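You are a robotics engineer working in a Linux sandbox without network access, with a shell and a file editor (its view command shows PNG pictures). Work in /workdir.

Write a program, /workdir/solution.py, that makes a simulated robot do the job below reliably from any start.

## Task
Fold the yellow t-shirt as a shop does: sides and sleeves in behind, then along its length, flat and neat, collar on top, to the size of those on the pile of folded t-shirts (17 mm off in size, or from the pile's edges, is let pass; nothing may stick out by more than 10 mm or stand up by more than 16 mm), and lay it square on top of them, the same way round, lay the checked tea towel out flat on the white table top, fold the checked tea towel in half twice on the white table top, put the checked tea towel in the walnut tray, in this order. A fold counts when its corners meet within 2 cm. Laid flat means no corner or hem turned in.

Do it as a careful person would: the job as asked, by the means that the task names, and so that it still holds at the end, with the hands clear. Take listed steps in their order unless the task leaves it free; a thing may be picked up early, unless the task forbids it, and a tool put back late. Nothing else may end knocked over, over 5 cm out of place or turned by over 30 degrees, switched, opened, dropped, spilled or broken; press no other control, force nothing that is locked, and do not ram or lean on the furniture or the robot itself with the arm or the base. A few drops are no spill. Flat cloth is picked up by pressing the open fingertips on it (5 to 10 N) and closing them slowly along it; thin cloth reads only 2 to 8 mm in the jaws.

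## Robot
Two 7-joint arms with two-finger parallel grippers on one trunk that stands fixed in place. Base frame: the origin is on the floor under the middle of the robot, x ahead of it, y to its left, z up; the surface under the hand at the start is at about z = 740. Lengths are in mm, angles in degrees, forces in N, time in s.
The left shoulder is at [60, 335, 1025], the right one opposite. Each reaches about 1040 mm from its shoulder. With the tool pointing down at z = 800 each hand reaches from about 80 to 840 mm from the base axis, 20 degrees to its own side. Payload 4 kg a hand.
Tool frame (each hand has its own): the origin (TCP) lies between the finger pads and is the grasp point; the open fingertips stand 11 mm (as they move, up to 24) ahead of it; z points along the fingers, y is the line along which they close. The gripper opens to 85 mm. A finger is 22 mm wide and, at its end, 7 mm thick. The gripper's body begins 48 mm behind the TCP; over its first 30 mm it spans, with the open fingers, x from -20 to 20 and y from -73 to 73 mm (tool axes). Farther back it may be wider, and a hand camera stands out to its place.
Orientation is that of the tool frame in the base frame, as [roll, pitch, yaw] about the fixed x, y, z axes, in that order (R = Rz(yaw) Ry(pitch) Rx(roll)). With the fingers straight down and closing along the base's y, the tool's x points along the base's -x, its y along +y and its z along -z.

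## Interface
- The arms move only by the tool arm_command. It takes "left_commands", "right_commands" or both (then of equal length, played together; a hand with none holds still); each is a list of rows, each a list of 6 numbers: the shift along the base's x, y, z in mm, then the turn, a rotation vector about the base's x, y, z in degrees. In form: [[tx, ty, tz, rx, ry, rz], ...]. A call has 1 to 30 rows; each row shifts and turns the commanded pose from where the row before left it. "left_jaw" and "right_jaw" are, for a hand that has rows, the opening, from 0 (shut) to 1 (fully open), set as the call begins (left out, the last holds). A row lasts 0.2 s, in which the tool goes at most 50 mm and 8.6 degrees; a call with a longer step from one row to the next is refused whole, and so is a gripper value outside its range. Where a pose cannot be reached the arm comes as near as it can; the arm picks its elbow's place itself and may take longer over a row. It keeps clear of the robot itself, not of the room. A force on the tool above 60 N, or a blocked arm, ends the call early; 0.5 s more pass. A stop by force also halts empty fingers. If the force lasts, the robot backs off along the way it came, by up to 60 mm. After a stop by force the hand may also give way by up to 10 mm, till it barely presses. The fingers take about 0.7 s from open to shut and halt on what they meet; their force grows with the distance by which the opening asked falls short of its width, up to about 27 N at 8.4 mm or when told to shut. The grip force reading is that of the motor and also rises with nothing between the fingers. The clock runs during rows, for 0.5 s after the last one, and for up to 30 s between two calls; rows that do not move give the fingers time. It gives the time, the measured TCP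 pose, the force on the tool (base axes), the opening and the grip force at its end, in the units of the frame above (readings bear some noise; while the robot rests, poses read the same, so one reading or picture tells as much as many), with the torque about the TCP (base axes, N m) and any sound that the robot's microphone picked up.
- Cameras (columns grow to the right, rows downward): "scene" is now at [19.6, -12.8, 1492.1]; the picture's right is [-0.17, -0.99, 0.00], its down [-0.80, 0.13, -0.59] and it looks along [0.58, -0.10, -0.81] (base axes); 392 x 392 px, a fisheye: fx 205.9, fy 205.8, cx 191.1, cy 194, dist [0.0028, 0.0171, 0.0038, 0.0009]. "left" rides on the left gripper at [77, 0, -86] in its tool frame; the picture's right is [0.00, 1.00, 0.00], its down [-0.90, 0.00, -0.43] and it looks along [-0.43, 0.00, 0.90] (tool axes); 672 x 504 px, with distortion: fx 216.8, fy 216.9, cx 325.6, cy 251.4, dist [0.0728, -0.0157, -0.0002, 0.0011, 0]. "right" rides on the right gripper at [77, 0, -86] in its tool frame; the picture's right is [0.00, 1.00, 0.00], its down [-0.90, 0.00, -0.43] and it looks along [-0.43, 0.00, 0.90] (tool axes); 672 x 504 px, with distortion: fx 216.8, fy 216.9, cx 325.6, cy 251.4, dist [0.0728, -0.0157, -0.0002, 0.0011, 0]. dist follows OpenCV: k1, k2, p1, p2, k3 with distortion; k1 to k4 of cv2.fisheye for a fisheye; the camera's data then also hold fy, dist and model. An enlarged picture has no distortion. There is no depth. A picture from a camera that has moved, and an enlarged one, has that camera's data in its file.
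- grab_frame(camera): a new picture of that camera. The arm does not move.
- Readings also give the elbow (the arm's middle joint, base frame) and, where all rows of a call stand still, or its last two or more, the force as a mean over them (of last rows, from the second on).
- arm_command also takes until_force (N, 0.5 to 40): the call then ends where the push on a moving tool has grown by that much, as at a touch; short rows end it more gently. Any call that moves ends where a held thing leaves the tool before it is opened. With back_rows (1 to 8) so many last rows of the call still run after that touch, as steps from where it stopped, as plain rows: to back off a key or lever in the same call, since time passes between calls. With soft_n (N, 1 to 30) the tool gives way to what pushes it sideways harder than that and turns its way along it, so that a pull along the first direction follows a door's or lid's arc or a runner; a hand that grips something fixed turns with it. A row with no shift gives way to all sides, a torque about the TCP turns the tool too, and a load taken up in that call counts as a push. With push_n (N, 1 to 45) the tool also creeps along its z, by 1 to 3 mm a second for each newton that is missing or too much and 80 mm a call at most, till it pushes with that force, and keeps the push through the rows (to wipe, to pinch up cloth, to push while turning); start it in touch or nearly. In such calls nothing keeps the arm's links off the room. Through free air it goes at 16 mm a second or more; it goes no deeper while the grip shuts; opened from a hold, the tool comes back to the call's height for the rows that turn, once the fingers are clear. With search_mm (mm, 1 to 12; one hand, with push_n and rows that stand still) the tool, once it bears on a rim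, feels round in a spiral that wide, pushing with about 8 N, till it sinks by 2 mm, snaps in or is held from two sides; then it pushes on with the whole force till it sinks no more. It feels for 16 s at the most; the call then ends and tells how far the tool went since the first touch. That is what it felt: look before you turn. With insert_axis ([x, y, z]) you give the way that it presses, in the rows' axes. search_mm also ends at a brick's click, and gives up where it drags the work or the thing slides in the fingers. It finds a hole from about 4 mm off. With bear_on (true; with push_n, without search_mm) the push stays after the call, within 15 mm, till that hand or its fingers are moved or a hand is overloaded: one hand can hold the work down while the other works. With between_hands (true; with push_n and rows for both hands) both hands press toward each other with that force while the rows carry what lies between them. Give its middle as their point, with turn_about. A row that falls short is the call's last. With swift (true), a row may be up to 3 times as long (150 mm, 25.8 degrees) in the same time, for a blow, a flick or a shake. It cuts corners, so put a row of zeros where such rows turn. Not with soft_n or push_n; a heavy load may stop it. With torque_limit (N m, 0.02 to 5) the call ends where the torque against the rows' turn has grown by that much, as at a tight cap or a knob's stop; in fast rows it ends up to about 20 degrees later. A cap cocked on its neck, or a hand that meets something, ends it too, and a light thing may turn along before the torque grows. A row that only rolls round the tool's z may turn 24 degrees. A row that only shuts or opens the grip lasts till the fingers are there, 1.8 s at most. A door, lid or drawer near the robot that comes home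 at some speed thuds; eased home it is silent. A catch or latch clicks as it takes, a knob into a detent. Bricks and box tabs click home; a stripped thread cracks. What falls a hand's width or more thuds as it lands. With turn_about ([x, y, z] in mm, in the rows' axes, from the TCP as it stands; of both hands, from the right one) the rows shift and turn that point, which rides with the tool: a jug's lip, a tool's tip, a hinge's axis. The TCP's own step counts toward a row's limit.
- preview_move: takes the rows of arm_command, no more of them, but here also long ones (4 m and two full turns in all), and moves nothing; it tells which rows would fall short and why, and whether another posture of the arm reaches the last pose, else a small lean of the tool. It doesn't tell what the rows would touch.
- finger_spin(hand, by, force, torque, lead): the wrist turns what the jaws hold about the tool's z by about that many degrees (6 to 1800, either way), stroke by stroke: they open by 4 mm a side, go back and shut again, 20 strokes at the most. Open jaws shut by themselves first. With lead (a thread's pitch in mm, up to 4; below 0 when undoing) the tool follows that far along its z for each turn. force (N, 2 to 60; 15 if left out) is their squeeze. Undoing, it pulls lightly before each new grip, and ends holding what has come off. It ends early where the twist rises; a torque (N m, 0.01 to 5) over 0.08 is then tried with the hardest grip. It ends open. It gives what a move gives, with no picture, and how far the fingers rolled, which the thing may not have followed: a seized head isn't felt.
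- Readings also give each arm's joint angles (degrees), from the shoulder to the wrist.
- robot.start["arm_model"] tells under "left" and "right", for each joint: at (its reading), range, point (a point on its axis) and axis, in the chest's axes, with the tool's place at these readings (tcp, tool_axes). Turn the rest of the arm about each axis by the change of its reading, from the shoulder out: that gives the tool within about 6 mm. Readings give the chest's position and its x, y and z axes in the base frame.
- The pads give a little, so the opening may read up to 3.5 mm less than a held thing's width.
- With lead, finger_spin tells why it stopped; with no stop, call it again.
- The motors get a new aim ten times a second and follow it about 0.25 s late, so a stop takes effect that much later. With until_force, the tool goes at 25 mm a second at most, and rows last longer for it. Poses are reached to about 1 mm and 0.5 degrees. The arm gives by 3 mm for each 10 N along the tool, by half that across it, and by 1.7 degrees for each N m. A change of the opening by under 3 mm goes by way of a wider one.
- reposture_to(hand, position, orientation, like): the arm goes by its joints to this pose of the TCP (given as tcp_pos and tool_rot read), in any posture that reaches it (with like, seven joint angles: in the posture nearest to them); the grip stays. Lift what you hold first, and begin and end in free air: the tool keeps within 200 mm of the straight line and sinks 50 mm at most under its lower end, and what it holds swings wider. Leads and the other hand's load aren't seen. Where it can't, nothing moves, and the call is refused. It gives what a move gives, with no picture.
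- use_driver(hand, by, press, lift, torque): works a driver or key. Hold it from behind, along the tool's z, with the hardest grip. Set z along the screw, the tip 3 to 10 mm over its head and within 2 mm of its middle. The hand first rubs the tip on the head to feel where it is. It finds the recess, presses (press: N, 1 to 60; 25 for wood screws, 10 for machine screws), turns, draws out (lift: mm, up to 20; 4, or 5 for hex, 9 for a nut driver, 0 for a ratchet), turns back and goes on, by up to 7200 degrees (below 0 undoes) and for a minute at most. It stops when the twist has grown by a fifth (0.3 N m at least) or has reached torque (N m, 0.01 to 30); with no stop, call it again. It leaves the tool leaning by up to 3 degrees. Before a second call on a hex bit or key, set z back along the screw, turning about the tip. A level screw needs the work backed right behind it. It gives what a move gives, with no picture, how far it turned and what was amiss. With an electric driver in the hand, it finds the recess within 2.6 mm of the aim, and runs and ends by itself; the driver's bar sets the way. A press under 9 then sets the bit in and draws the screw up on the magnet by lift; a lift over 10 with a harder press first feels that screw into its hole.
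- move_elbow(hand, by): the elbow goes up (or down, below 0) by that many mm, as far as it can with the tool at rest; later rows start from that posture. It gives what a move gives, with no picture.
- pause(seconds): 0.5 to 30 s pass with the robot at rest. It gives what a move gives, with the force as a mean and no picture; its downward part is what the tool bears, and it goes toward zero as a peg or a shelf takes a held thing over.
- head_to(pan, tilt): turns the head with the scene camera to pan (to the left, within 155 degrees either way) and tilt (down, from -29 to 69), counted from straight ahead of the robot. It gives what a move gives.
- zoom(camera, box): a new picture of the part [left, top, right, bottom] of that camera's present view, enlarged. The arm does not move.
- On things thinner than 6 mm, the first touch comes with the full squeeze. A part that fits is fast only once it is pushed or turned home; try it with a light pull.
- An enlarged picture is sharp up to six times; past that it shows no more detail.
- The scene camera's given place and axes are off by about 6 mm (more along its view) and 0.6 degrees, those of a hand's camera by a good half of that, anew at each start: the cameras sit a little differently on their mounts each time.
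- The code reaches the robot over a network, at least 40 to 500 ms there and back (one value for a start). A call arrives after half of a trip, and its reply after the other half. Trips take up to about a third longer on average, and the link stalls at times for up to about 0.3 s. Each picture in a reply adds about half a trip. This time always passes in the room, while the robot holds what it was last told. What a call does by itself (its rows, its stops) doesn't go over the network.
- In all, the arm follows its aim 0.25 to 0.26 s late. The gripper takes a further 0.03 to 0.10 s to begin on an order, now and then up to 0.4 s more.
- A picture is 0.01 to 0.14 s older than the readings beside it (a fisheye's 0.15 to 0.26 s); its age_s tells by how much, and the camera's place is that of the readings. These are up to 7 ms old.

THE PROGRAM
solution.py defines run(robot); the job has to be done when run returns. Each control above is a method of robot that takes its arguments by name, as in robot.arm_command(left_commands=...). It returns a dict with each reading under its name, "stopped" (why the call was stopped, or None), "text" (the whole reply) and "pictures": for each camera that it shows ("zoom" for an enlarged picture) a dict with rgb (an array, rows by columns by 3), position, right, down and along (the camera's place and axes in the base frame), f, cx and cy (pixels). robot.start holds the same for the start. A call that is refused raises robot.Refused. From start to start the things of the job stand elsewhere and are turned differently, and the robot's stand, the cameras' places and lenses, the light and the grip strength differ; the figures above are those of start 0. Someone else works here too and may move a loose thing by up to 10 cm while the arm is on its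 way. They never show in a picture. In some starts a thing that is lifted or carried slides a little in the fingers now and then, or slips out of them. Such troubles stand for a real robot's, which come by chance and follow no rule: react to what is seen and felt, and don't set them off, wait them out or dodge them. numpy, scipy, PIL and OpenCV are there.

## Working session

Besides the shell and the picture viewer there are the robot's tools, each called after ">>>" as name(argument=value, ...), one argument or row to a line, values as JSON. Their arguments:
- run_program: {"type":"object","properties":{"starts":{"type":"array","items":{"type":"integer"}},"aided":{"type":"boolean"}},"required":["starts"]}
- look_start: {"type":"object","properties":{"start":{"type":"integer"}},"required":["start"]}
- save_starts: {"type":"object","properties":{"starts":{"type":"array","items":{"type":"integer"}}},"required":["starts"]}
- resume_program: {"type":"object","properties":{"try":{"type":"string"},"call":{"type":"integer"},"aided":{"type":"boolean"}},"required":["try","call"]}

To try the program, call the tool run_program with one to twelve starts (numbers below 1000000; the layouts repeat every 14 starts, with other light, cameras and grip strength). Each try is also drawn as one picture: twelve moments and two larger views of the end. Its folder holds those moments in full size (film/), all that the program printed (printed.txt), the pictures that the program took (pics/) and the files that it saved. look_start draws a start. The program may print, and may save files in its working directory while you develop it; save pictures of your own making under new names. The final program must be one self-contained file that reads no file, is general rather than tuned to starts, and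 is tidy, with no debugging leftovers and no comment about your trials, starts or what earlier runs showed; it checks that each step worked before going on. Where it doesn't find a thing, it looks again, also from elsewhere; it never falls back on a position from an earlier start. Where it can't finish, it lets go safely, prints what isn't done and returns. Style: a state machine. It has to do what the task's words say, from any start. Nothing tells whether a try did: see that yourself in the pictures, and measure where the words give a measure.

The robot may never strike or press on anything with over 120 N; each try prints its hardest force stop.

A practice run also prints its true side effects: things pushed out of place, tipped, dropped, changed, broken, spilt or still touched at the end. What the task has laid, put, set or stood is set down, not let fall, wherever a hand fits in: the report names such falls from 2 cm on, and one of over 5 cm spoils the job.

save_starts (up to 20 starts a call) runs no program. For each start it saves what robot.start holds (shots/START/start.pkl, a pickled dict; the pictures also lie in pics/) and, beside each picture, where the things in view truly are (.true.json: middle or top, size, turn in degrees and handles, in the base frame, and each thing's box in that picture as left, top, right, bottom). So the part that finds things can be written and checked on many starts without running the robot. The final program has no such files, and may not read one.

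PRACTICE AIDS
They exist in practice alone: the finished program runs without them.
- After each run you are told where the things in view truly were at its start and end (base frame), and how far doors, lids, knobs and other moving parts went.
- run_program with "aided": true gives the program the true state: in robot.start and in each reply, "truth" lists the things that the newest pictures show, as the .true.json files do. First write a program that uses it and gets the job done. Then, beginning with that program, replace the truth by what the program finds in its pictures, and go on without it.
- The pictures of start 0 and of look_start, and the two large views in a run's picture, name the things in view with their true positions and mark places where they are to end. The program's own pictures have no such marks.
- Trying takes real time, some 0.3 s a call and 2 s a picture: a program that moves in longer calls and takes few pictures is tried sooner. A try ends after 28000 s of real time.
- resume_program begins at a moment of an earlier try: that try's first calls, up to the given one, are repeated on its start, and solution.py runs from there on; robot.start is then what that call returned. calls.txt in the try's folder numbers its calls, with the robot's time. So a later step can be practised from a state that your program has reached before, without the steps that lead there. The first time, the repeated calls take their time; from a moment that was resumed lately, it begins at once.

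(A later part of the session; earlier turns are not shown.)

```bash
cd /workdir && cat src/a_geometry.py src/b_motion.py
```

```text
"""Fold a crumpled t-shirt onto its pile; spread a tea towel, fold it and put it in a tray."""
import itertools

import cv2
import numpy as np
from scipy import ndimage, optimize
from scipy.spatial import cKDTree
from scipy.spatial.transform import Rotation

HANDS = ("left", "right")
SIDE = {"left": 1.0, "right": -1.0}
TABLE_DEPTH = 690.0
CHECK = 21.0
TOWEL_SIZE = np.array([436.0, 294.0])
TRAY_HEIGHT, TRAY_FLOOR = 30.0, 6.0


class Setback(Exception):
    """A step did not work; the state machine lets go, looks again and retries."""


# ---------------------------------------------------------------- plane geometry

def norm(v):
    return np.linalg.norm(v, axis=-1)


def unit(v):
    v = np.asarray(v, float)
    return v / (norm(v)[..., None] + 1e-9)


def ray(degrees):
    a = np.radians(degrees)
    return np.stack([np.cos(a), np.sin(a)], axis=-1)


def heading(v):
    v = np.asarray(v, float)
    return np.degrees(np.arctan2(v[..., 1], v[..., 0]))


def wrap(degrees, period=360.0):
    return (degrees + period / 2) % period - period / 2


def left_of(v):
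    return np.stack([-v[..., 1], v[..., 0]], axis=-1)


class Frame:
    """A place and a heading on the table."""

    def __init__(self, origin, angle):
        self.origin = np.array(origin[:2], float)
        self.angle = float(angle)
        self.axes = np.array([ray(self.angle), ray(self.angle + 90)])

    def world(self, points):
        return self.origin + np.asarray(points, float) @ self.axes

    def local(self, points):
        return (np.asarray(points, float) - self.origin) @ self.axes.T


class Box(Frame):
    """A rectangle on the table; size[0] runs along its heading."""

    def __init__(self, origin, angle, size):
        super().__init__(origin, angle)
        self.size = np.array(size, float)

    def corners(self, margin=0.0):
        signs = np.array([[1, 1], [-1, 1], [-1, -1], [1, -1]])
        return self.world(signs * (self.size / 2 + margin))

    def beyond(self, points):
        """How far points lie outside the rectangle (negative inside)."""
        return (np.abs(self.local(points)) - self.size / 2).max(axis=-1)


def resample(polygon, step):
    """Evenly spaced points round a closed polygon."""
    loop = np.vstack([polygon, polygon[:1]])
    arc = np.r_[0, np.cumsum(norm(np.diff(loop, axis=0)))]
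    at = np.linspace(0, arc[-1], max(8, round(arc[-1] / step)), endpoint=False)
    return np.c_[np.interp(at, arc, loop[:, 0]), np.interp(at, arc, loop[:, 1])]


# ---------------------------------------------------------------- arms
# A hand pose is [x, y, height, yaw, lean_x, lean_y]: the middle of the shut fingertips,
# their lowest point's height over the table, the heading of the camera's side, and the
# angle by which the fingers lean from straight down toward x and y.

SHOULDER = {hand: np.array([60.0, 335.0 * SIDE[hand], 1025.0]) for hand in HANDS}
UPPER_ARM, FOREARM, WRIST_TO_TIP, TCP_TO_TIP = 421.0, 314.0, 334.0, 24.0
MIN_STRETCH, MAX_STRETCH, MAX_WRIST_BEND = 300.0, 712.0, 108.0
MAX_LEAN, MAX_LEAN_BACK = 50.0, 35.0
FULL_OPENING = 85.0
ROW_MM, ROW_DEG = 49.0, 8.4
EMPTY_JAWS = 0.9
ARM_GAP = 14.0
HAND_SPHERES = np.array([[0, 0, -15, 22], [0, 35, -75, 35], [0, -35, -75, 35], [0, 0, -140, 45], [0, 0, -200, 48],
                         [0, 0, -265, 50], [80, 0, -115, 32], [60, 0, -190, 45], [-40, 0, -105, 28]])
SPHERE_RADII = np.r_[HAND_SPHERES[:, 3], [58] * 7]


def pose(xy, height, yaw, lean=(0.0, 0.0)):
    return np.array([xy[0], xy[1], height, yaw, lean[0], lean[1]], float)


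def raised(p, by):
    return p + [0, 0, by, 0, 0, 0]


def pointing(lean):
    """Direction of the fingers for a lean."""
    a = np.radians(norm(lean))[..., None]
    return np.concatenate([unit(lean) * np.sin(a), -np.cos(a)], axis=-1)


def lean_rotation(lean):
    return Rotation.from_rotvec([lean[1], -lean[0], 0], degrees=True)


def tool_rotation(p):
    return lean_rotation(p[4:]) * Rotation.from_euler("xyz", [180, 0, p[3]], degrees=True)


def finger_dip(axes, opening=0.0):
    """How far the lowest corner of a finger lies under the middle of the shut tips."""
    return 11 * abs(axes[2, 0]) + (opening / 2 + 7) * abs(axes[2, 1])


def finger_retreat(opening):
    """How far the fingertips draw back as the jaws open."""
    return max(0.0, 56.5 - np.sqrt(57.15 ** 2 - (opening / 2 - 5) ** 2))


class Arms:
    """Moves the fingertips of both hands along paths of hand poses."""

    def __init__(self, robot):
        self.robot = robot
        self.reading = robot.start
        self.table_z = 740.0
        self.at = {hand: np.zeros(6) for hand in HANDS}
        self.jaws = dict.fromkeys(HANDS, FULL_OPENING)
        self.sync()

    # -- readings

    def call(self, name, **arguments):
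        try:
            reply = getattr(self.robot, name)(**arguments)
        except self.robot.Refused as refusal:
            raise Setback(f"{name} was refused: {refusal}") from refusal
        if "left_tcp_pos" in reply:
            self.reading = reply
        return reply

    def measured(self, hand):
        """Middle of the shut fingertips and the tool's rotation, as read."""
        turn = Rotation.from_euler("xyz", self.reading[hand + "_tool_rot"], degrees=True)
        return self.reading[hand + "_tcp_pos"] + turn.apply([0, 0, TCP_TO_TIP]), turn

    def sync(self, hands=HANDS):
        for hand in hands:
            tip, turn = self.measured(hand)
            axes = turn.as_matrix()
            lean = unit(axes[:2, 2]) * np.degrees(np.arccos(np.clip(-axes[2, 2], -1, 1)))
            yaw = heading((lean_rotation(lean).inv() * turn).apply([1, 0, 0]))
            roll = -SIDE[hand] * self.reading[hand + "_joint angles"][6]
            near = heading(tip - SHOULDER[hand]) + roll
            height = tip[2] - finger_dip(axes) - self.table_z
            self.at[hand] = pose(tip, height, near + wrap(yaw - near), lean)

    def width(self, hand):
        return self.reading[hand + "_gripper_width"]

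    def force(self, hand):
        return np.array(self.reading.get(hand + "_mean force", self.reading[hand + "_contact_force"]))

    def holds(self, hand):
        return EMPTY_JAWS < self.width(hand) and self.jaws[hand] == 0

    # -- a rough model of the arm, elbow up

    def posture(self, hand, p, lean):
        """Elbow, wrist and whether the arm reaches, for one or many leans."""
        fingers = pointing(lean)
        wrist = p[:3] + [0, 0, self.table_z] - WRIST_TO_TIP * fingers
        span = norm(wrist - SHOULDER[hand])[..., None]
        out = (wrist - SHOULDER[hand]) / span
        up = unit([0, 0, 1] - out * out[..., 2:])
        along = np.minimum((span ** 2 + UPPER_ARM ** 2 - FOREARM ** 2) / (2 * span), UPPER_ARM)
        elbow = SHOULDER[hand] + out * along + up * np.sqrt(UPPER_ARM ** 2 - along ** 2)
        bend = (unit(wrist - elbow) * fingers).sum(axis=-1)
        fits = (span[..., 0] <= MAX_STRETCH) & (norm((wrist - SHOULDER[hand])[..., :2]) >= MIN_STRETCH)
        return elbow, wrist, fits & (bend >= np.cos(np.radians(MAX_WRIST_BEND)))

    def within_reach(self, hand, p):
        """The pose, leaning to or from the shoulder as much as the reach needs."""
        extra = np.arange(-70, 95, 0.5)
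        leans = p[4:] + extra[:, None] * unit(p[:2] - SHOULDER[hand][:2])
        reaches = self.posture(hand, p, leans)[2]
        return np.r_[p[:4], leans[np.where(reaches, abs(extra), 200 + abs(extra - 60)).argmin()]]

    def spheres(self, hand, p):
        """Centres of the spheres that enclose a hand and its forearm."""
        elbow, wrist, _ = self.posture(hand, p, p[4:])
        on_tool = tool_rotation(p).apply(HAND_SPHERES[:, :3]) + p[:3] + [0, 0, self.table_z]
        return np.vstack([on_tool, np.linspace(wrist, elbow, len(SPHERE_RADII) - len(on_tool))])

    # -- moving

    def tcp(self, p):
        turn = tool_rotation(p)
        axes = turn.as_matrix()
        return p[:3] + [0, 0, self.table_z + finger_dip(axes)] - TCP_TO_TIP * axes[:, 2], turn

    def row(self, a, b):
        (from_place, from_turn), (to_place, to_turn) = self.tcp(a), self.tcp(b)
        return np.r_[to_place - from_place, (to_turn * from_turn.inv()).as_rotvec(degrees=True)]

    def rows(self, path, hands, scale=1.0):
        """Rows for a path: a list of {hand: pose, "step": mm a row}. Also its last poses."""
        rows = {hand: [] for hand in hands}
        aim = {hand: self.at[hand] for hand in hands}
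        now = dict(aim)
        for way in path:
            goal = {hand: way.get(hand, aim[hand]) for hand in hands}
            travel = max(norm(goal[hand][:3] - aim[hand][:3]) for hand in hands)
            count = max(1, int(np.ceil(travel / way.get("step", ROW_MM * scale))))
            for _ in range(6):
                poses = {hand: [now[hand]] + [self.within_reach(hand, p) for p in
                                              np.linspace(aim[hand], goal[hand], count + 1)[1:]]
                         for hand in hands}
                steps = np.array([[self.row(a, b) for a, b in itertools.pairwise(poses[hand])]
                                  for hand in hands])
                load = np.maximum(norm(steps[..., :3]) / ROW_MM, norm(steps[..., 3:]) / ROW_DEG)
                load = load.max(axis=0) / scale
                if np.median(load) <= 1:
                    break
                count = int(np.ceil(count * np.median(load) * 1.02))
            for hand, of_hand in zip(hands, steps):
                for step, parts in zip(of_hand, np.maximum(1, np.ceil(load)).astype(int)):
                    rows[hand] += [(step / parts).tolist()] * parts
            aim, now = goal, {hand: poses[hand][-1] for hand in hands}
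        return rows, now

    def move(self, *path, jaws=None, rest=0, **options):
        """Follow a path, then rest for some rows. jaws: {hand: opening in mm}, set first."""
        jaws = jaws or {}
        self.jaws.update(jaws)
        hands = [hand for hand in HANDS if hand in jaws or any(hand in way for way in path)]
        rows, end = self.rows(path, hands, 2.9 if options.get("swift") else 1.0)
        rows = {hand: rows[hand] + [[0.0] * 6] * rest for hand in hands}
        openings = {hand + "_jaw": float(np.clip(w / FULL_OPENING, 0, 1)) for hand, w in jaws.items()}
        for first in range(0, len(rows[hands[0]]), 30):
            commands = {hand + "_commands": rows[hand][first:first + 30] for hand in hands}
            reply = self.call("arm_command", **commands, **openings, **options)
            openings = {}
            fell_short = "out of reach" in reply["text"]
            if reply["stopped"] or fell_short:
                self.sync(hands)
                if "until_force" in options and not fell_short:
                    return reply
                raise Setback(reply["stopped"] or "a hand fell short of its path")
        self.at.update(end)
        if "push_n" in options:
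            self.sync(hands)
        return self.reading

    def can_follow(self, path):
        hands = [hand for hand in HANDS if any(hand in way for way in path)]
        coarse = [{hand: way[hand] for hand in hands if hand in way} for way in path]
        for scale in (4, 8, 16):
            rows, _ = self.rows(coarse, hands, scale)
            if len(rows[hands[0]]) <= 30:
                break
        reply = self.call("preview_move", **{hand + "_commands": rows[hand][:30] for hand in hands})
        return "fall short" not in reply["text"]

    def rest_pose(self, hand):
        return pose([380, 520 * SIDE[hand]], 230, 0)

    def reset_posture(self, hand):
        """Go by the joints to the resting pose, with the wrist in the middle of its range."""
        place, turn = self.tcp(self.rest_pose(hand))
        self.call("reposture_to", hand=hand, position=place.tolist(),
                  orientation=turn.as_euler("xyz", degrees=True).tolist(),
                  like=[-30, 12, 0, 102, 0, 66, 30])
        self.sync([hand])

    def withdraw(self, hands=HANDS):
        """Take the hands up and out of the head camera's view."""
        away = [hand for hand in hands if norm(self.at[hand] - self.rest_pose(hand)) > 8]
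        if away:
            self.move({hand: raised(self.at[hand], max(0, 130 - self.at[hand][2])) for hand in away},
                      {hand: self.rest_pose(hand) for hand in away})
        for hand in away:
            elbow = self.posture(hand, self.at[hand], self.at[hand][4:])[0]
            joints = self.reading[hand + "_joint angles"]
            if norm(elbow - self.reading[hand + "_elbow"]) > 70 or abs(joints[2]) > 60 or joints[5] < 0:
                self.reset_posture(hand)

    # -- choosing hands and wrist angles

    def variants(self, hand, track, slack):
        """(cost, track, spheres) for the ways a hand can pinch at track[0] and follow the rest."""
        found = []
        tilts = np.arange(-MAX_LEAN_BACK, MAX_LEAN + 1)
        for twist, half_turns in itertools.product({0, slack / 2, -slack / 2, slack, -slack}, range(-3, 4)):
            turned = np.array(track) + [0, 0, 0, twist + 180 * half_turns, 0, 0]
            roll = np.abs(turned[:, 3] - heading(turned[:, :2] - SHOULDER[hand][:2])).max()
            camera = ray(turned[0, 3])
            possible = tilts[self.posture(hand, turned[0], tilts[:, None] * camera)[2]]
            for extra in (0, 15, -15, 30) if roll <= 160 and len(possible) else ():
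                tilted = turned + pose((0, 0), 0, 0, extra * camera)
                tilted[0, 4:] = possible[np.abs(possible - tilted[0, 4:] @ camera).argmin()] * camera
                forward = tilted[:, 4:] @ camera
                tilted[:, 4:] += (np.clip(forward, -MAX_LEAN_BACK, MAX_LEAN) - forward)[:, None] * camera
                forced = [norm(self.within_reach(hand, tilted[i]) - turned[i]) for i in (0, -1)]
                cost = 0.5 * abs(twist) + forced[0] + 0.7 * forced[1] + 0.05 * roll + max(0, roll - 125)
                found.append((cost + 0.1 * abs(extra), tilted))
        return [(cost, track, np.array([self.spheres(hand, self.within_reach(hand, p)) for p in track]))
                for cost, track in sorted(found, key=lambda variant: variant[0])[:20]]

    def plans(self, tracks, slack=20.0, orders=None):
        """(cost, {hand: track}) for one or two equally long tracks, cheapest first."""
        found = []
        for order in orders or itertools.permutations(HANDS, len(tracks)):
            options = [self.variants(hand, track, slack) for hand, track in zip(order, tracks)]
            for choice in itertools.product(*options):
                costs, chosen, spheres = zip(*choice)
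                gap = np.inf
                if len(choice) == 2:
                    apart = norm(spheres[0][:, :, None] - spheres[1][:, None])
                    gap = (apart - SPHERE_RADII[:, None] - SPHERE_RADII).min()
                if gap >= ARM_GAP:
                    found.append((sum(costs) + 0.5 * max(0, 50 - gap), dict(zip(order, chosen))))
        return sorted(found, key=lambda plan: plan[0])

    def first_workable(self, plans):
        """The cheapest of the (cost, plan) that the robot says it can follow."""
        ranked = sorted(plans, key=lambda plan: plan[0])
        for _, plan in (ranked[rank] for rank in (0, 1, 2, 4, 7, 12, 20, 35, 60, 100) if rank < len(ranked)):
            if self.can_follow([{hand: raised(plan[hand][0], 110) for hand in plan}] + as_path(plan)):
                return plan
        raise Setback("no way to reach that")

    def choose(self, tracks, slack=20.0):
        return self.first_workable(self.plans(tracks, slack))

    # -- cloth

    def hover(self, poses, opening, height=110.0):
        self.move({hand: raised(p, height) for hand, p in poses.items()}, jaws=dict.fromkeys(poses, opening))

    def pinch(self, poses, opening=36.0, press=7.0):
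        """Press the open fingertips on the cloth and shut them along it; an empty hand tries wider."""
        for wider in (0, 8, 16):
            drop = finger_retreat(opening + wider)
            self.move({hand: raised(p, 14 - drop) for hand, p in poses.items()},
                      {hand: raised(p, 2 - drop) for hand, p in poses.items()})
            for _ in range(4):
                self.move({hand: self.at[hand] for hand in poses}, rest=2, push_n=press)
                if min(self.force(hand)[2] for hand in poses) > 0.4 * press:
                    break
            self.move(jaws=dict.fromkeys(poses, 0), rest=1, push_n=press)
            self.move({hand: raised(self.at[hand], 2) for hand in poses}, jaws=dict.fromkeys(poses, 0), rest=1)
            poses = {hand: p for hand, p in poses.items() if not self.holds(hand)}
            if not poses:
                return
            self.move({hand: raised(p, 16) for hand, p in poses.items()},
                      jaws=dict.fromkeys(poses, opening + wider + 8), rest=1)
        self.check_hold(poses)

    def check_hold(self, hands):
        for hand in hands:
            if not self.holds(hand):
                raise Setback(f"the {hand} hand is empty")

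    def let_go(self, hands, opening=30.0, away=None, rise=12.0):
        """Open the jaws and draw the fingers out, shifting by away[hand] on the way up."""
        away = away or {}
        axes = {hand: tool_rotation(self.at[hand]).as_matrix() for hand in hands}
        self.move({hand: raised(self.at[hand], finger_dip(axes[hand], opening) - finger_dip(axes[hand]))
                   for hand in hands}, jaws=dict.fromkeys(hands, opening), rest=1)
        out = {hand: self.at[hand] + pose(away.get(hand, (0, 0)), rise, 0) for hand in hands}
        self.move({**out, "step": 20}, {hand: raised(p, 80) for hand, p in out.items()})


def as_path(plan, first=0, last=None, **extra):
    """The waypoints of a plan as a path."""
    count = len(next(iter(plan.values())))
    return [{**{hand: track[i] for hand, track in plan.items()}, **extra} for i in range(count)[first:last]]
```

```bash
cd /workdir && cat src/c_vision.py src/d_towel_vision.py src/e_shirt_vision.py
```

```text
# ---------------------------------------------------------------- head camera

class Picture:
    """An enlarged picture, which has no distortion, with its camera's corrected place."""

    def __init__(self, data, correction):
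        self.data = data
        self.position = data["position"] + correction[:3]
        axes = np.array([data["right"], data["down"], data["along"]])
        self.axes = Rotation.from_rotvec(correction[3:], degrees=True).apply(axes)

    def pixels(self, points):
        seen = (points - self.position) @ self.axes.T
        return seen[..., :2] / seen[..., 2:] * self.data["f"] + [self.data["cx"], self.data["cy"]]

    def colours(self, points):
        """Colours at a grid of points in space, and which of the points are in the picture."""
        rgb = self.data["rgb"]
        pixels = self.pixels(points).astype(np.float32)
        inside = ((pixels >= 0) & (pixels <= np.array(rgb.shape[1::-1]) - 1)).all(axis=-1)
        return cv2.remap(rgb, pixels, None, cv2.INTER_CUBIC, borderMode=cv2.BORDER_REPLICATE), inside


class TopView:
    """A part of the table redrawn as from above: far is up, left is left."""

    def __init__(self, low, high, mm, height, camera):
        self.high, self.mm, self.height, self.camera = np.array(high, float), mm, height, camera
        self.shape = tuple(np.ceil((self.high - low) / mm).astype(int))
        self.points = self.high - np.moveaxis(np.indices(self.shape), 0, -1) * mm
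        self.rgb = self.value = self.warmth = self.yellowness = None

    def paint(self, rgb):
        """Take colours that are scaled so that the table is grey."""
        self.rgb = rgb
        logs = np.log(cv2.GaussianBlur(rgb, (0, 0), 0.8) + 0.03)
        self.value = rgb.max(axis=-1)
        self.warmth = logs[..., 0] - logs[..., 1]
        self.yellowness = logs[..., 1] - logs[..., 2]

    def place(self, columns_rows):
        return self.high - np.asarray(columns_rows, float)[..., ::-1] * self.mm

    def pixel(self, points):
        return ((self.high - points) / self.mm)[..., ::-1]

    def read(self, image, points):
        at = np.moveaxis(self.pixel(np.atleast_2d(points))[..., ::-1], -1, 0)
        return ndimage.map_coordinates(image, at, order=0 if image.dtype == bool else 1, mode="nearest")

    def disc(self, radius):
        size = 2 * max(1, round(radius / self.mm)) + 1
        return cv2.getStructuringElement(cv2.MORPH_ELLIPSE, (size, size))

    def opened(self, mask, radius):
        return cv2.morphologyEx(mask.astype(np.uint8), cv2.MORPH_OPEN, self.disc(radius)) > 0

    def closed(self, mask, radius):
        return cv2.morphologyEx(mask.astype(np.uint8), cv2.MORPH_CLOSE, self.disc(radius)) > 0

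    def grown(self, mask, radius):
        return cv2.dilate(mask.astype(np.uint8), self.disc(radius)) > 0

    def blurred(self, image, sigma):
        return cv2.GaussianBlur(image.astype(np.float32), (0, 0), sigma / self.mm)

    def area(self, mask):
        return mask.sum() * self.mm ** 2

    def outline(self, mask, step=2.0):
        """The mask's border, counter-clockwise as seen from above."""
        contours, _ = cv2.findContours(mask.astype(np.uint8), cv2.RETR_EXTERNAL, cv2.CHAIN_APPROX_NONE)
        border = self.place(max(contours, key=cv2.contourArea)[:, 0])
        if cv2.contourArea(border.astype(np.float32), oriented=True) < 0:
            border = border[::-1]
        border = resample(ndimage.gaussian_filter1d(border, 1.5, axis=0, mode="wrap"), step)
        return border + outward(border) * self.mm / 2

    def at_height(self, points, height):
        """Where things seen at these points are, if they are that high over the table."""
        shrink = (self.camera[2] - np.asarray(height, float)) / (self.camera[2] - self.height)
        return self.camera[:2] + (points - self.camera[:2]) * shrink[..., None]

    def footprint(self, mask, near_height, far_height):
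        """Outline of a thick thing: its near side is seen at its foot, its far side at its top."""
        border = self.outline(mask)
        facing = (outward(border) * unit(border - self.camera[:2])).sum(axis=1)
        return self.at_height(border, np.interp(facing, [-0.15, 0.15], [near_height, far_height]))


def outward(border, reach=3):
    return -left_of(unit(np.roll(border, -reach, axis=0) - np.roll(border, reach, axis=0)))


def main_patch(mask, weight=None):
    """The connected part of a mask with the most weight, holes filled."""
    labels, count = ndimage.label(mask)
    if count == 0:
        return mask
    sums = ndimage.sum_labels(mask if weight is None else weight, labels, range(1, count + 1))
    return ndimage.binary_fill_holes(labels == 1 + sums.argmax())


class Eye:
    """Looks with the head camera, which is aimed once and then calibrated on the fingertips."""

    def __init__(self, arms):
        self.arms = arms
        self.correction = np.zeros(6)
        self.grey = None
        arms.call("head_to", pan=0, tilt=50)
        self.wide = arms.call("grab_frame", camera="scene")["pictures"]["scene"]

    def camera(self):
        """The camera's place, its height counted from the table."""
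        return self.wide["position"] + self.correction[:3] - [0, 0, self.arms.table_z]

    def picture(self, points):
        """An enlarged picture that shows these points in space."""
        wide = self.wide
        seen = (points - wide["position"]) @ np.array([wide["right"], wide["down"], wide["along"]]).T
        angle = np.arctan2(norm(seen[:, :2]), seen[:, 2])
        bent = angle * (1 + sum(k * angle ** (2 * i + 2) for i, k in enumerate(wide["dist"])))
        pixels = unit(seen[:, :2]) * bent[:, None] * wide["f"] + [wide["cx"], wide["cy"]]
        middle = (pixels.min(axis=0) + pixels.max(axis=0)) / 2
        half = max(28, np.ptp(pixels, axis=0).max() / 2 + 4)
        box = np.clip(np.r_[middle - half, middle + half], 0, len(wide["rgb"])).round()
        reply = self.arms.call("zoom", camera="scene", box=box.astype(int).tolist())
        return Picture(reply["pictures"]["zoom"], self.correction)

    def top_view(self, low, high, mm=1.0, height=0.0, tile=400.0):
        """Put a top view together from pictures that each show about tile mm of the table."""
        low, high = np.array(low, float), np.array(high, float)
        counts = np.ceil((high - low) / [1.25 * tile, tile]).astype(int)
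        pictures = []
        for cell in np.ndindex(*counts):
            corners = low + (cell + np.array([[0, 0], [0, 1], [1, 0], [1, 1]])) * (high - low) / counts
            pictures.append(self.picture(np.c_[corners, [self.arms.table_z + height] * 4]))
        return self.compose(pictures, TopView(low, high, mm, height, self.camera()))

    def compose(self, pictures, view):
        points = np.dstack([view.points, np.full(view.shape, self.arms.table_z + view.height)])
        rgb = np.zeros(view.shape + (3,), np.float32)
        nearest = np.full(view.shape, np.inf)
        for picture in pictures:
            colours, inside = picture.colours(points)
            off_centre = np.abs(picture.pixels(points) - len(picture.data["rgb"]) / 2).max(axis=-1)
            better = inside & (off_centre < nearest)
            rgb[better], nearest[better] = colours[better], off_centre[better]
        view.paint(rgb / self.table_colour(rgb[np.isfinite(nearest)]).astype(np.float32))
        return view

    def table_colour(self, colours):
        """The table's colour among these: the commonest bright tint at first, later the like of it."""
        colours = colours[::5] + 1.0
        tints = -np.diff(np.log(colours), axis=1)
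        if self.grey is None:
            bright = colours.min(axis=1) >= np.median(colours.min(axis=1))
            self.grey = np.median(colours[bright], axis=0)
        alike = norm(tints + np.diff(np.log(self.grey))) < 0.08
        return np.median(colours[alike], axis=0) if alike.mean() > 0.03 else self.grey

    def fingertip(self, hand):
        """(picture data, true point, its pixel) for the end of the dark line between the shut pads."""
        tip, turn = self.arms.measured(hand)
        side, across, down = turn.as_matrix().T
        mark, mm = tip - 11 * side, 0.25
        picture = self.picture(mark + np.array([[-25], [25]]))
        grid = np.arange(-45, 30, mm)[:, None, None] * down + np.arange(-30, 30, mm)[:, None] * across
        grey = cv2.GaussianBlur(picture.colours(mark + grid)[0].mean(axis=-1), (0, 0), 1) + 8
        ridge = np.minimum(np.roll(grey, 9, axis=1), np.roll(grey, -9, axis=1)) - grey
        ridge[:, :9] = ridge[:, -9:] = 0
        row, column = np.unravel_index(ndimage.uniform_filter1d(ridge, 72, axis=0).argmax(), ridge.shape)
        line = ridge[:, max(0, column - 2):column + 3].max(axis=1)
        strength = np.median(line[max(0, row - 30):row + 30])
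        if strength < 0.12 * grey[row, column]:
            return None
        end = row + np.argmax(np.cumsum(line[row:] - strength / 2))
        return picture.data, mark, picture.pixels(mark + grid[end, column])

    def calibrate(self, sightings):
        def errors(correction):
            misses = [(Picture(data, correction).pixels(mark) - pixel) / data["f"] * norm(mark - data["position"])
                      for data, mark, pixel in sightings]
            return np.r_[np.ravel(misses) / 0.6, correction / [7, 7, 7, 0.7, 0.7, 0.7]]

        self.correction = optimize.least_squares(errors, self.correction, loss="soft_l1", f_scale=1.5).x


# ---------------------------------------------------------------- finding things

def fit_box(border):
    """The rectangle that a roughly rectangular outline follows; its heading runs along its length."""
    (x, y), size, angle = cv2.minAreaRect(border.astype(np.float32))
    box = Box((x, y), angle, size) if size[0] >= size[1] else Box((x, y), angle + 90, size[::-1])

    def errors(v):
        return Box(v[:2], v[2], v[3:]).beyond(border)

    v = optimize.least_squares(errors, np.r_[box.origin, box.angle, box.size], loss="cauchy", f_scale=2).x
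    return Box(v[:2], v[2], v[3:])


def bounding_box(border, angle):
    local = Frame((0, 0), angle).local(border)
    middle = (local.min(axis=0) + local.max(axis=0)) / 2
    return Box(Frame((0, 0), angle).world(middle), angle, np.ptp(local, axis=0))


def find_table(view):
    white = main_patch(view.opened((np.hypot(view.warmth, view.yellowness) < 0.09) & (view.value > 0.45), 8))
    if view.area(white) < 2e5:
        raise Setback("the white table top is not in view")
    near = np.median(np.where(white, view.points[..., 0], np.inf).min(axis=0)[white.any(axis=0)]) + 14
    front = view.points[white & (view.points[..., 0] < near + 450)]
    right, left = np.percentile(front[:, 1], [0.3, 99.7])
    depth = min(TABLE_DEPTH, view.points[white][:, 0].max() - near)
    return Box((near + depth / 2, (left + right) / 2), 0, (depth, left - right))


def shirt_mask(view, table):
    yellow = (view.yellowness > 0.45) & (view.yellowness > 1.5 * view.warmth) & (view.warmth > -0.1)
    return main_patch(view.opened(yellow & (table.beyond(view.points) < 60), 1.5))


def red_checks(view):
    return (view.warmth > 0.55) & (view.yellowness < 0.4 * view.warmth) & (view.value > 0.45)


def find_tray(view, table):
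    brown = (view.warmth > 0.15) & (view.yellowness > 0.02) & (view.yellowness < 0.5) & (view.value < 0.72)
    wood = main_patch(view.opened(view.closed(brown & (table.beyond(view.points) < 25), 4), 14))
    if view.area(wood) < 2.5e4:
        raise Setback("the tray is not in view")
    hull = np.zeros(view.shape, np.uint8)
    cv2.fillConvexPoly(hull, cv2.convexHull(np.argwhere(wood)[:, ::-1].astype(np.int32)), 1)
    return fit_box(view.footprint(hull > 0, 0, TRAY_HEIGHT))


def collar_first(border):
    """The rectangle round a folded shirt, headed toward the end that the shoulders and neck notch."""
    angle = fit_box(border).angle
    for _ in range(2):
        box = bounding_box(border, angle)
        local = box.local(border)
        sides = [local[(abs(local[:, 0]) < 0.36 * box.size[0]) & (sign * local[:, 1] > 0.3 * box.size[1])]
                 for sign in (1, -1)]
        slopes = [np.polyfit(*side.T, 1)[0] for side in sides if len(side) > 5]
        angle += np.degrees(np.arctan(np.mean(slopes or [0])))
    box = bounding_box(border, angle)
    local = box.local(border)
    notch = [-box.beyond(border[sign * local[:, 0] > 0.3 * box.size[0]]).mean() for sign in (1, -1)]
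    return bounding_box(border, wrap(angle + (180 if notch[1] > notch[0] else 0)))


def find_pile(view, table, height):
    tint = np.hypot(view.warmth, view.yellowness)
    cool = (tint > 0.2) & (view.warmth < 0) & (table.beyond(view.points) < -8)
    pile = main_patch(view.opened(cool, 12))
    if view.area(pile) < 2e4:
        raise Setback("the pile is not in view")
    hue = np.degrees(np.arctan2(view.yellowness, -view.warmth))
    top = main_patch(view.opened(cool & view.grown(pile, 12) & (abs(hue - np.median(hue[pile])) < 35), 2))
    return collar_first(view.footprint(top, height - 11, height - 11))


# ---------------------------------------------------------------- reading the towel

def towel_mask(view, table):
    """Red and pink checks, and the white ones that lie between them."""
    red = view.opened(red_checks(view) & (table.beyond(view.points) < 60), 1.5)
    tinted = (view.warmth > 0.14) & (view.yellowness < 0.55 * view.warmth) & (view.value > 0.3)
    tinted = view.opened(tinted & view.grown(red, 1.3 * CHECK), 1).astype(np.uint8)
    half = round(0.68 * CHECK / view.mm)
    padded = np.pad(tinted, half + 1)
    bridged = padded.copy()
    for angle in range(0, 180, 10):
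        line = np.zeros((2 * half + 1, 2 * half + 1), np.uint8)
        end = np.round(half * ray(angle)).astype(int)
        cv2.line(line, (half - end).tolist(), (half + end).tolist(), 1)
        bridged |= cv2.morphologyEx(padded, cv2.MORPH_CLOSE, line | line[::-1, ::-1])
    return main_patch(bridged[half + 1:-half - 1, half + 1:-half - 1] > 0, red)


class Cloth:
    """A cloth as it is seen lying on the table."""

    def __init__(self, view, mask, far_height=2.0):
        self.view, self.mask = view, mask
        self.border = view.footprint(mask, 1.0, far_height)
        self.area = cv2.contourArea(self.border.astype(np.float32))
        self.centre = view.points[mask].mean(axis=0)

    def extreme(self, direction):
        return self.border[(self.border @ direction).argmax()]

    def inward(self, point, radius=45.0):
        """Direction from a point of the outline into the cloth."""
        cloth = self.view.points[self.mask]
        near = cloth[norm(cloth - point) < radius]
        return unit((near.mean(axis=0) if len(near) else self.centre) - point)

    def polygon(self, tolerance=5.0):
        """The outline as few straight sides; cut-off corners are restored."""
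        points = list(cv2.approxPolyDP(self.border.astype(np.float32), tolerance, True)[:, 0].astype(float))
        while len(points) > 4:
            sides = np.roll(points, -1, axis=0) - points
            turns = wrap(heading(sides) - np.roll(heading(sides), 1))
            both = turns + np.roll(turns, -1)
            cut = (norm(sides) < 1.6 * CHECK) & (both > 0) & (both < 125) & (np.minimum(turns, both - turns) > 0)
            if abs(turns).min() < 14:
                del points[abs(turns).argmin()]
            elif cut.any():
                i = np.where(cut, norm(sides), np.inf).argmin()
                after = (i + 1) % len(points)
                reach = np.linalg.solve(np.c_[sides[i - 1], sides[after]], sides[i])[0]
                points[i] = points[i] + reach * sides[i - 1]
                del points[after]
            else:
                break
        return np.array(points)


class Towel(Cloth):
    """Its hems run with the checks, so they can be told from most folds."""

    def __init__(self, view, mask):
        super().__init__(view, mask)
        down, right = np.gradient(view.blurred(np.sqrt(np.clip(view.warmth, 0.02, 1)), 1.5))
        slope = (down + 1j * right) * ~view.grown(~mask, 4)
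        weave = slope ** 4 / (abs(slope) ** 2 + 1e-12)
        self.weave = [view.blurred(part, 3) for part in (weave.real, weave.imag, abs(weave))]
        self.corners = self.polygon()
        self.sides = np.roll(self.corners, -1, axis=0) - self.corners
        self.turns = wrap(heading(self.sides) - np.roll(heading(self.sides), 1))
        self.hem_like = np.array([self.with_checks(*side) for side in zip(self.corners, self.sides)])
        self.corner_like = np.array([self.corner_likeness(i) for i in range(len(self.corners))])

    def with_checks(self, start, side):
        """1 where the checks just inside a side run along it, 0 where they run askew."""
        strip = start + np.linspace(0, 1, 40)[:, None, None] * side
        strip = strip + np.arange(4, 30, 3)[:, None] * left_of(unit(side))
        real, imaginary, total = (self.view.read(part, strip).sum() for part in self.weave)
        askew = wrap(heading([real, imaginary]) / 4 - heading(side), 90)
        return np.exp(-(askew / 11) ** 2) * min(1.0, np.hypot(real, imaginary) / (0.14 * total + 1e-9))

    def corner_likeness(self, i):
        before, after = (side * min(1, 55 / norm(side)) for side in (self.sides[i - 1], self.sides[i]))
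        checks = min(self.with_checks(self.corners[i] - before, before), self.with_checks(self.corners[i], after))
        return checks * np.exp(-((self.turns[i] - 90) / 25) ** 2) * min(norm(before), norm(after), 45) / 45


# ---------------------------------------------------------------- reading the shirt
# Pattern points are (from the hem toward the collar, to the left of the middle).

SHIRT_LENGTH, HEM_HALF, SLEEVE_TIP = 435.0, 151.0, np.array([342.0, 243.0])
PATTERN = {
    "hem": [(0, HEM_HALF), (0, 0)],
    "waist": [(110, 153), (0, HEM_HALF)],
    "chest": [(235, 156), (110, 153)],
    "shoulder": [(428, 62), (395, 130)],
    "collar": [(421, 0), (424, 28), (SHIRT_LENGTH, 50), (428, 62)],
}


def pattern_edge(part):
    """Rows of [point, outward direction] along a part of the flat shirt's outline, both halves."""
    rows = []
    for start, end in itertools.pairwise(np.array(PATTERN[part], float)):
        for point in np.linspace(start, end, 2 * round(norm(end - start) / 9) + 1)[1::2]:
            rows.append([*point, *-left_of(unit(end - start))])
    return np.vstack([rows, np.array(rows) * [1, -1, 1, -1]])


class Shirt(Cloth):
    """Parts of its outline are recognised by laying the pattern on it."""

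    TURN_WEIGHT = 14.0

    def __init__(self, view, mask):
        super().__init__(view, mask, 5.0)
        self.tree = cKDTree(np.c_[self.border, self.TURN_WEIGHT * outward(self.border)])
        self.print_shows = view.area(mask & (view.warmth > 0.75) & ~view.grown(~mask, 6)) > 150

    def nearest(self, frame, edge):
        apart, index = self.tree.query(np.c_[frame.world(edge[:, :2]), self.TURN_WEIGHT * edge[:, 2:] @ frame.axes])
        return apart, self.border[index]

    def match(self, frame, *parts):
        """From 0 to 1, how well the worst half of these parts is met."""
        misses = (self.nearest(frame, pattern_edge(part))[0].reshape(2, -1) for part in parts)
        return min(np.exp(-(miss / 12) ** 2).mean(axis=1).min() for miss in misses)

    def refine(self, frame, edge):
        for reach in np.geomspace(40, 8, 14):
            apart, seen = self.nearest(frame, edge)
            weight = 1 / (1 + (apart / reach) ** 2) ** 2
            middle, seen_middle = (np.average(points, axis=0, weights=weight) for points in (edge[:, :2], seen))
            spread = ((edge[:, :2] - middle).T * weight) @ (seen - seen_middle)
            angle = heading([np.trace(spread), spread[0, 1] - spread[1, 0]])
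            frame = Frame(seen_middle - Frame((0, 0), angle).world(middle), angle)
        return frame

    def fit(self, *parts):
        """The pattern's frame in which these parts lie best on the outline."""
        edge = np.vstack([pattern_edge(part) for part in parts])
        frames = []
        for angle in range(0, 360, 20):
            along = Frame(self.centre, angle).local(self.border)[:, 0]
            back = along.min() if "hem" in parts else along.max() - SHIRT_LENGTH
            frames += [self.refine(Frame(Frame(self.centre, angle).world([back, aside]), angle), edge)
                       for aside in (-50, 0, 50)]
        return max(frames, key=lambda frame: np.exp(-(self.nearest(frame, edge)[0] / 10) ** 2).mean())
```

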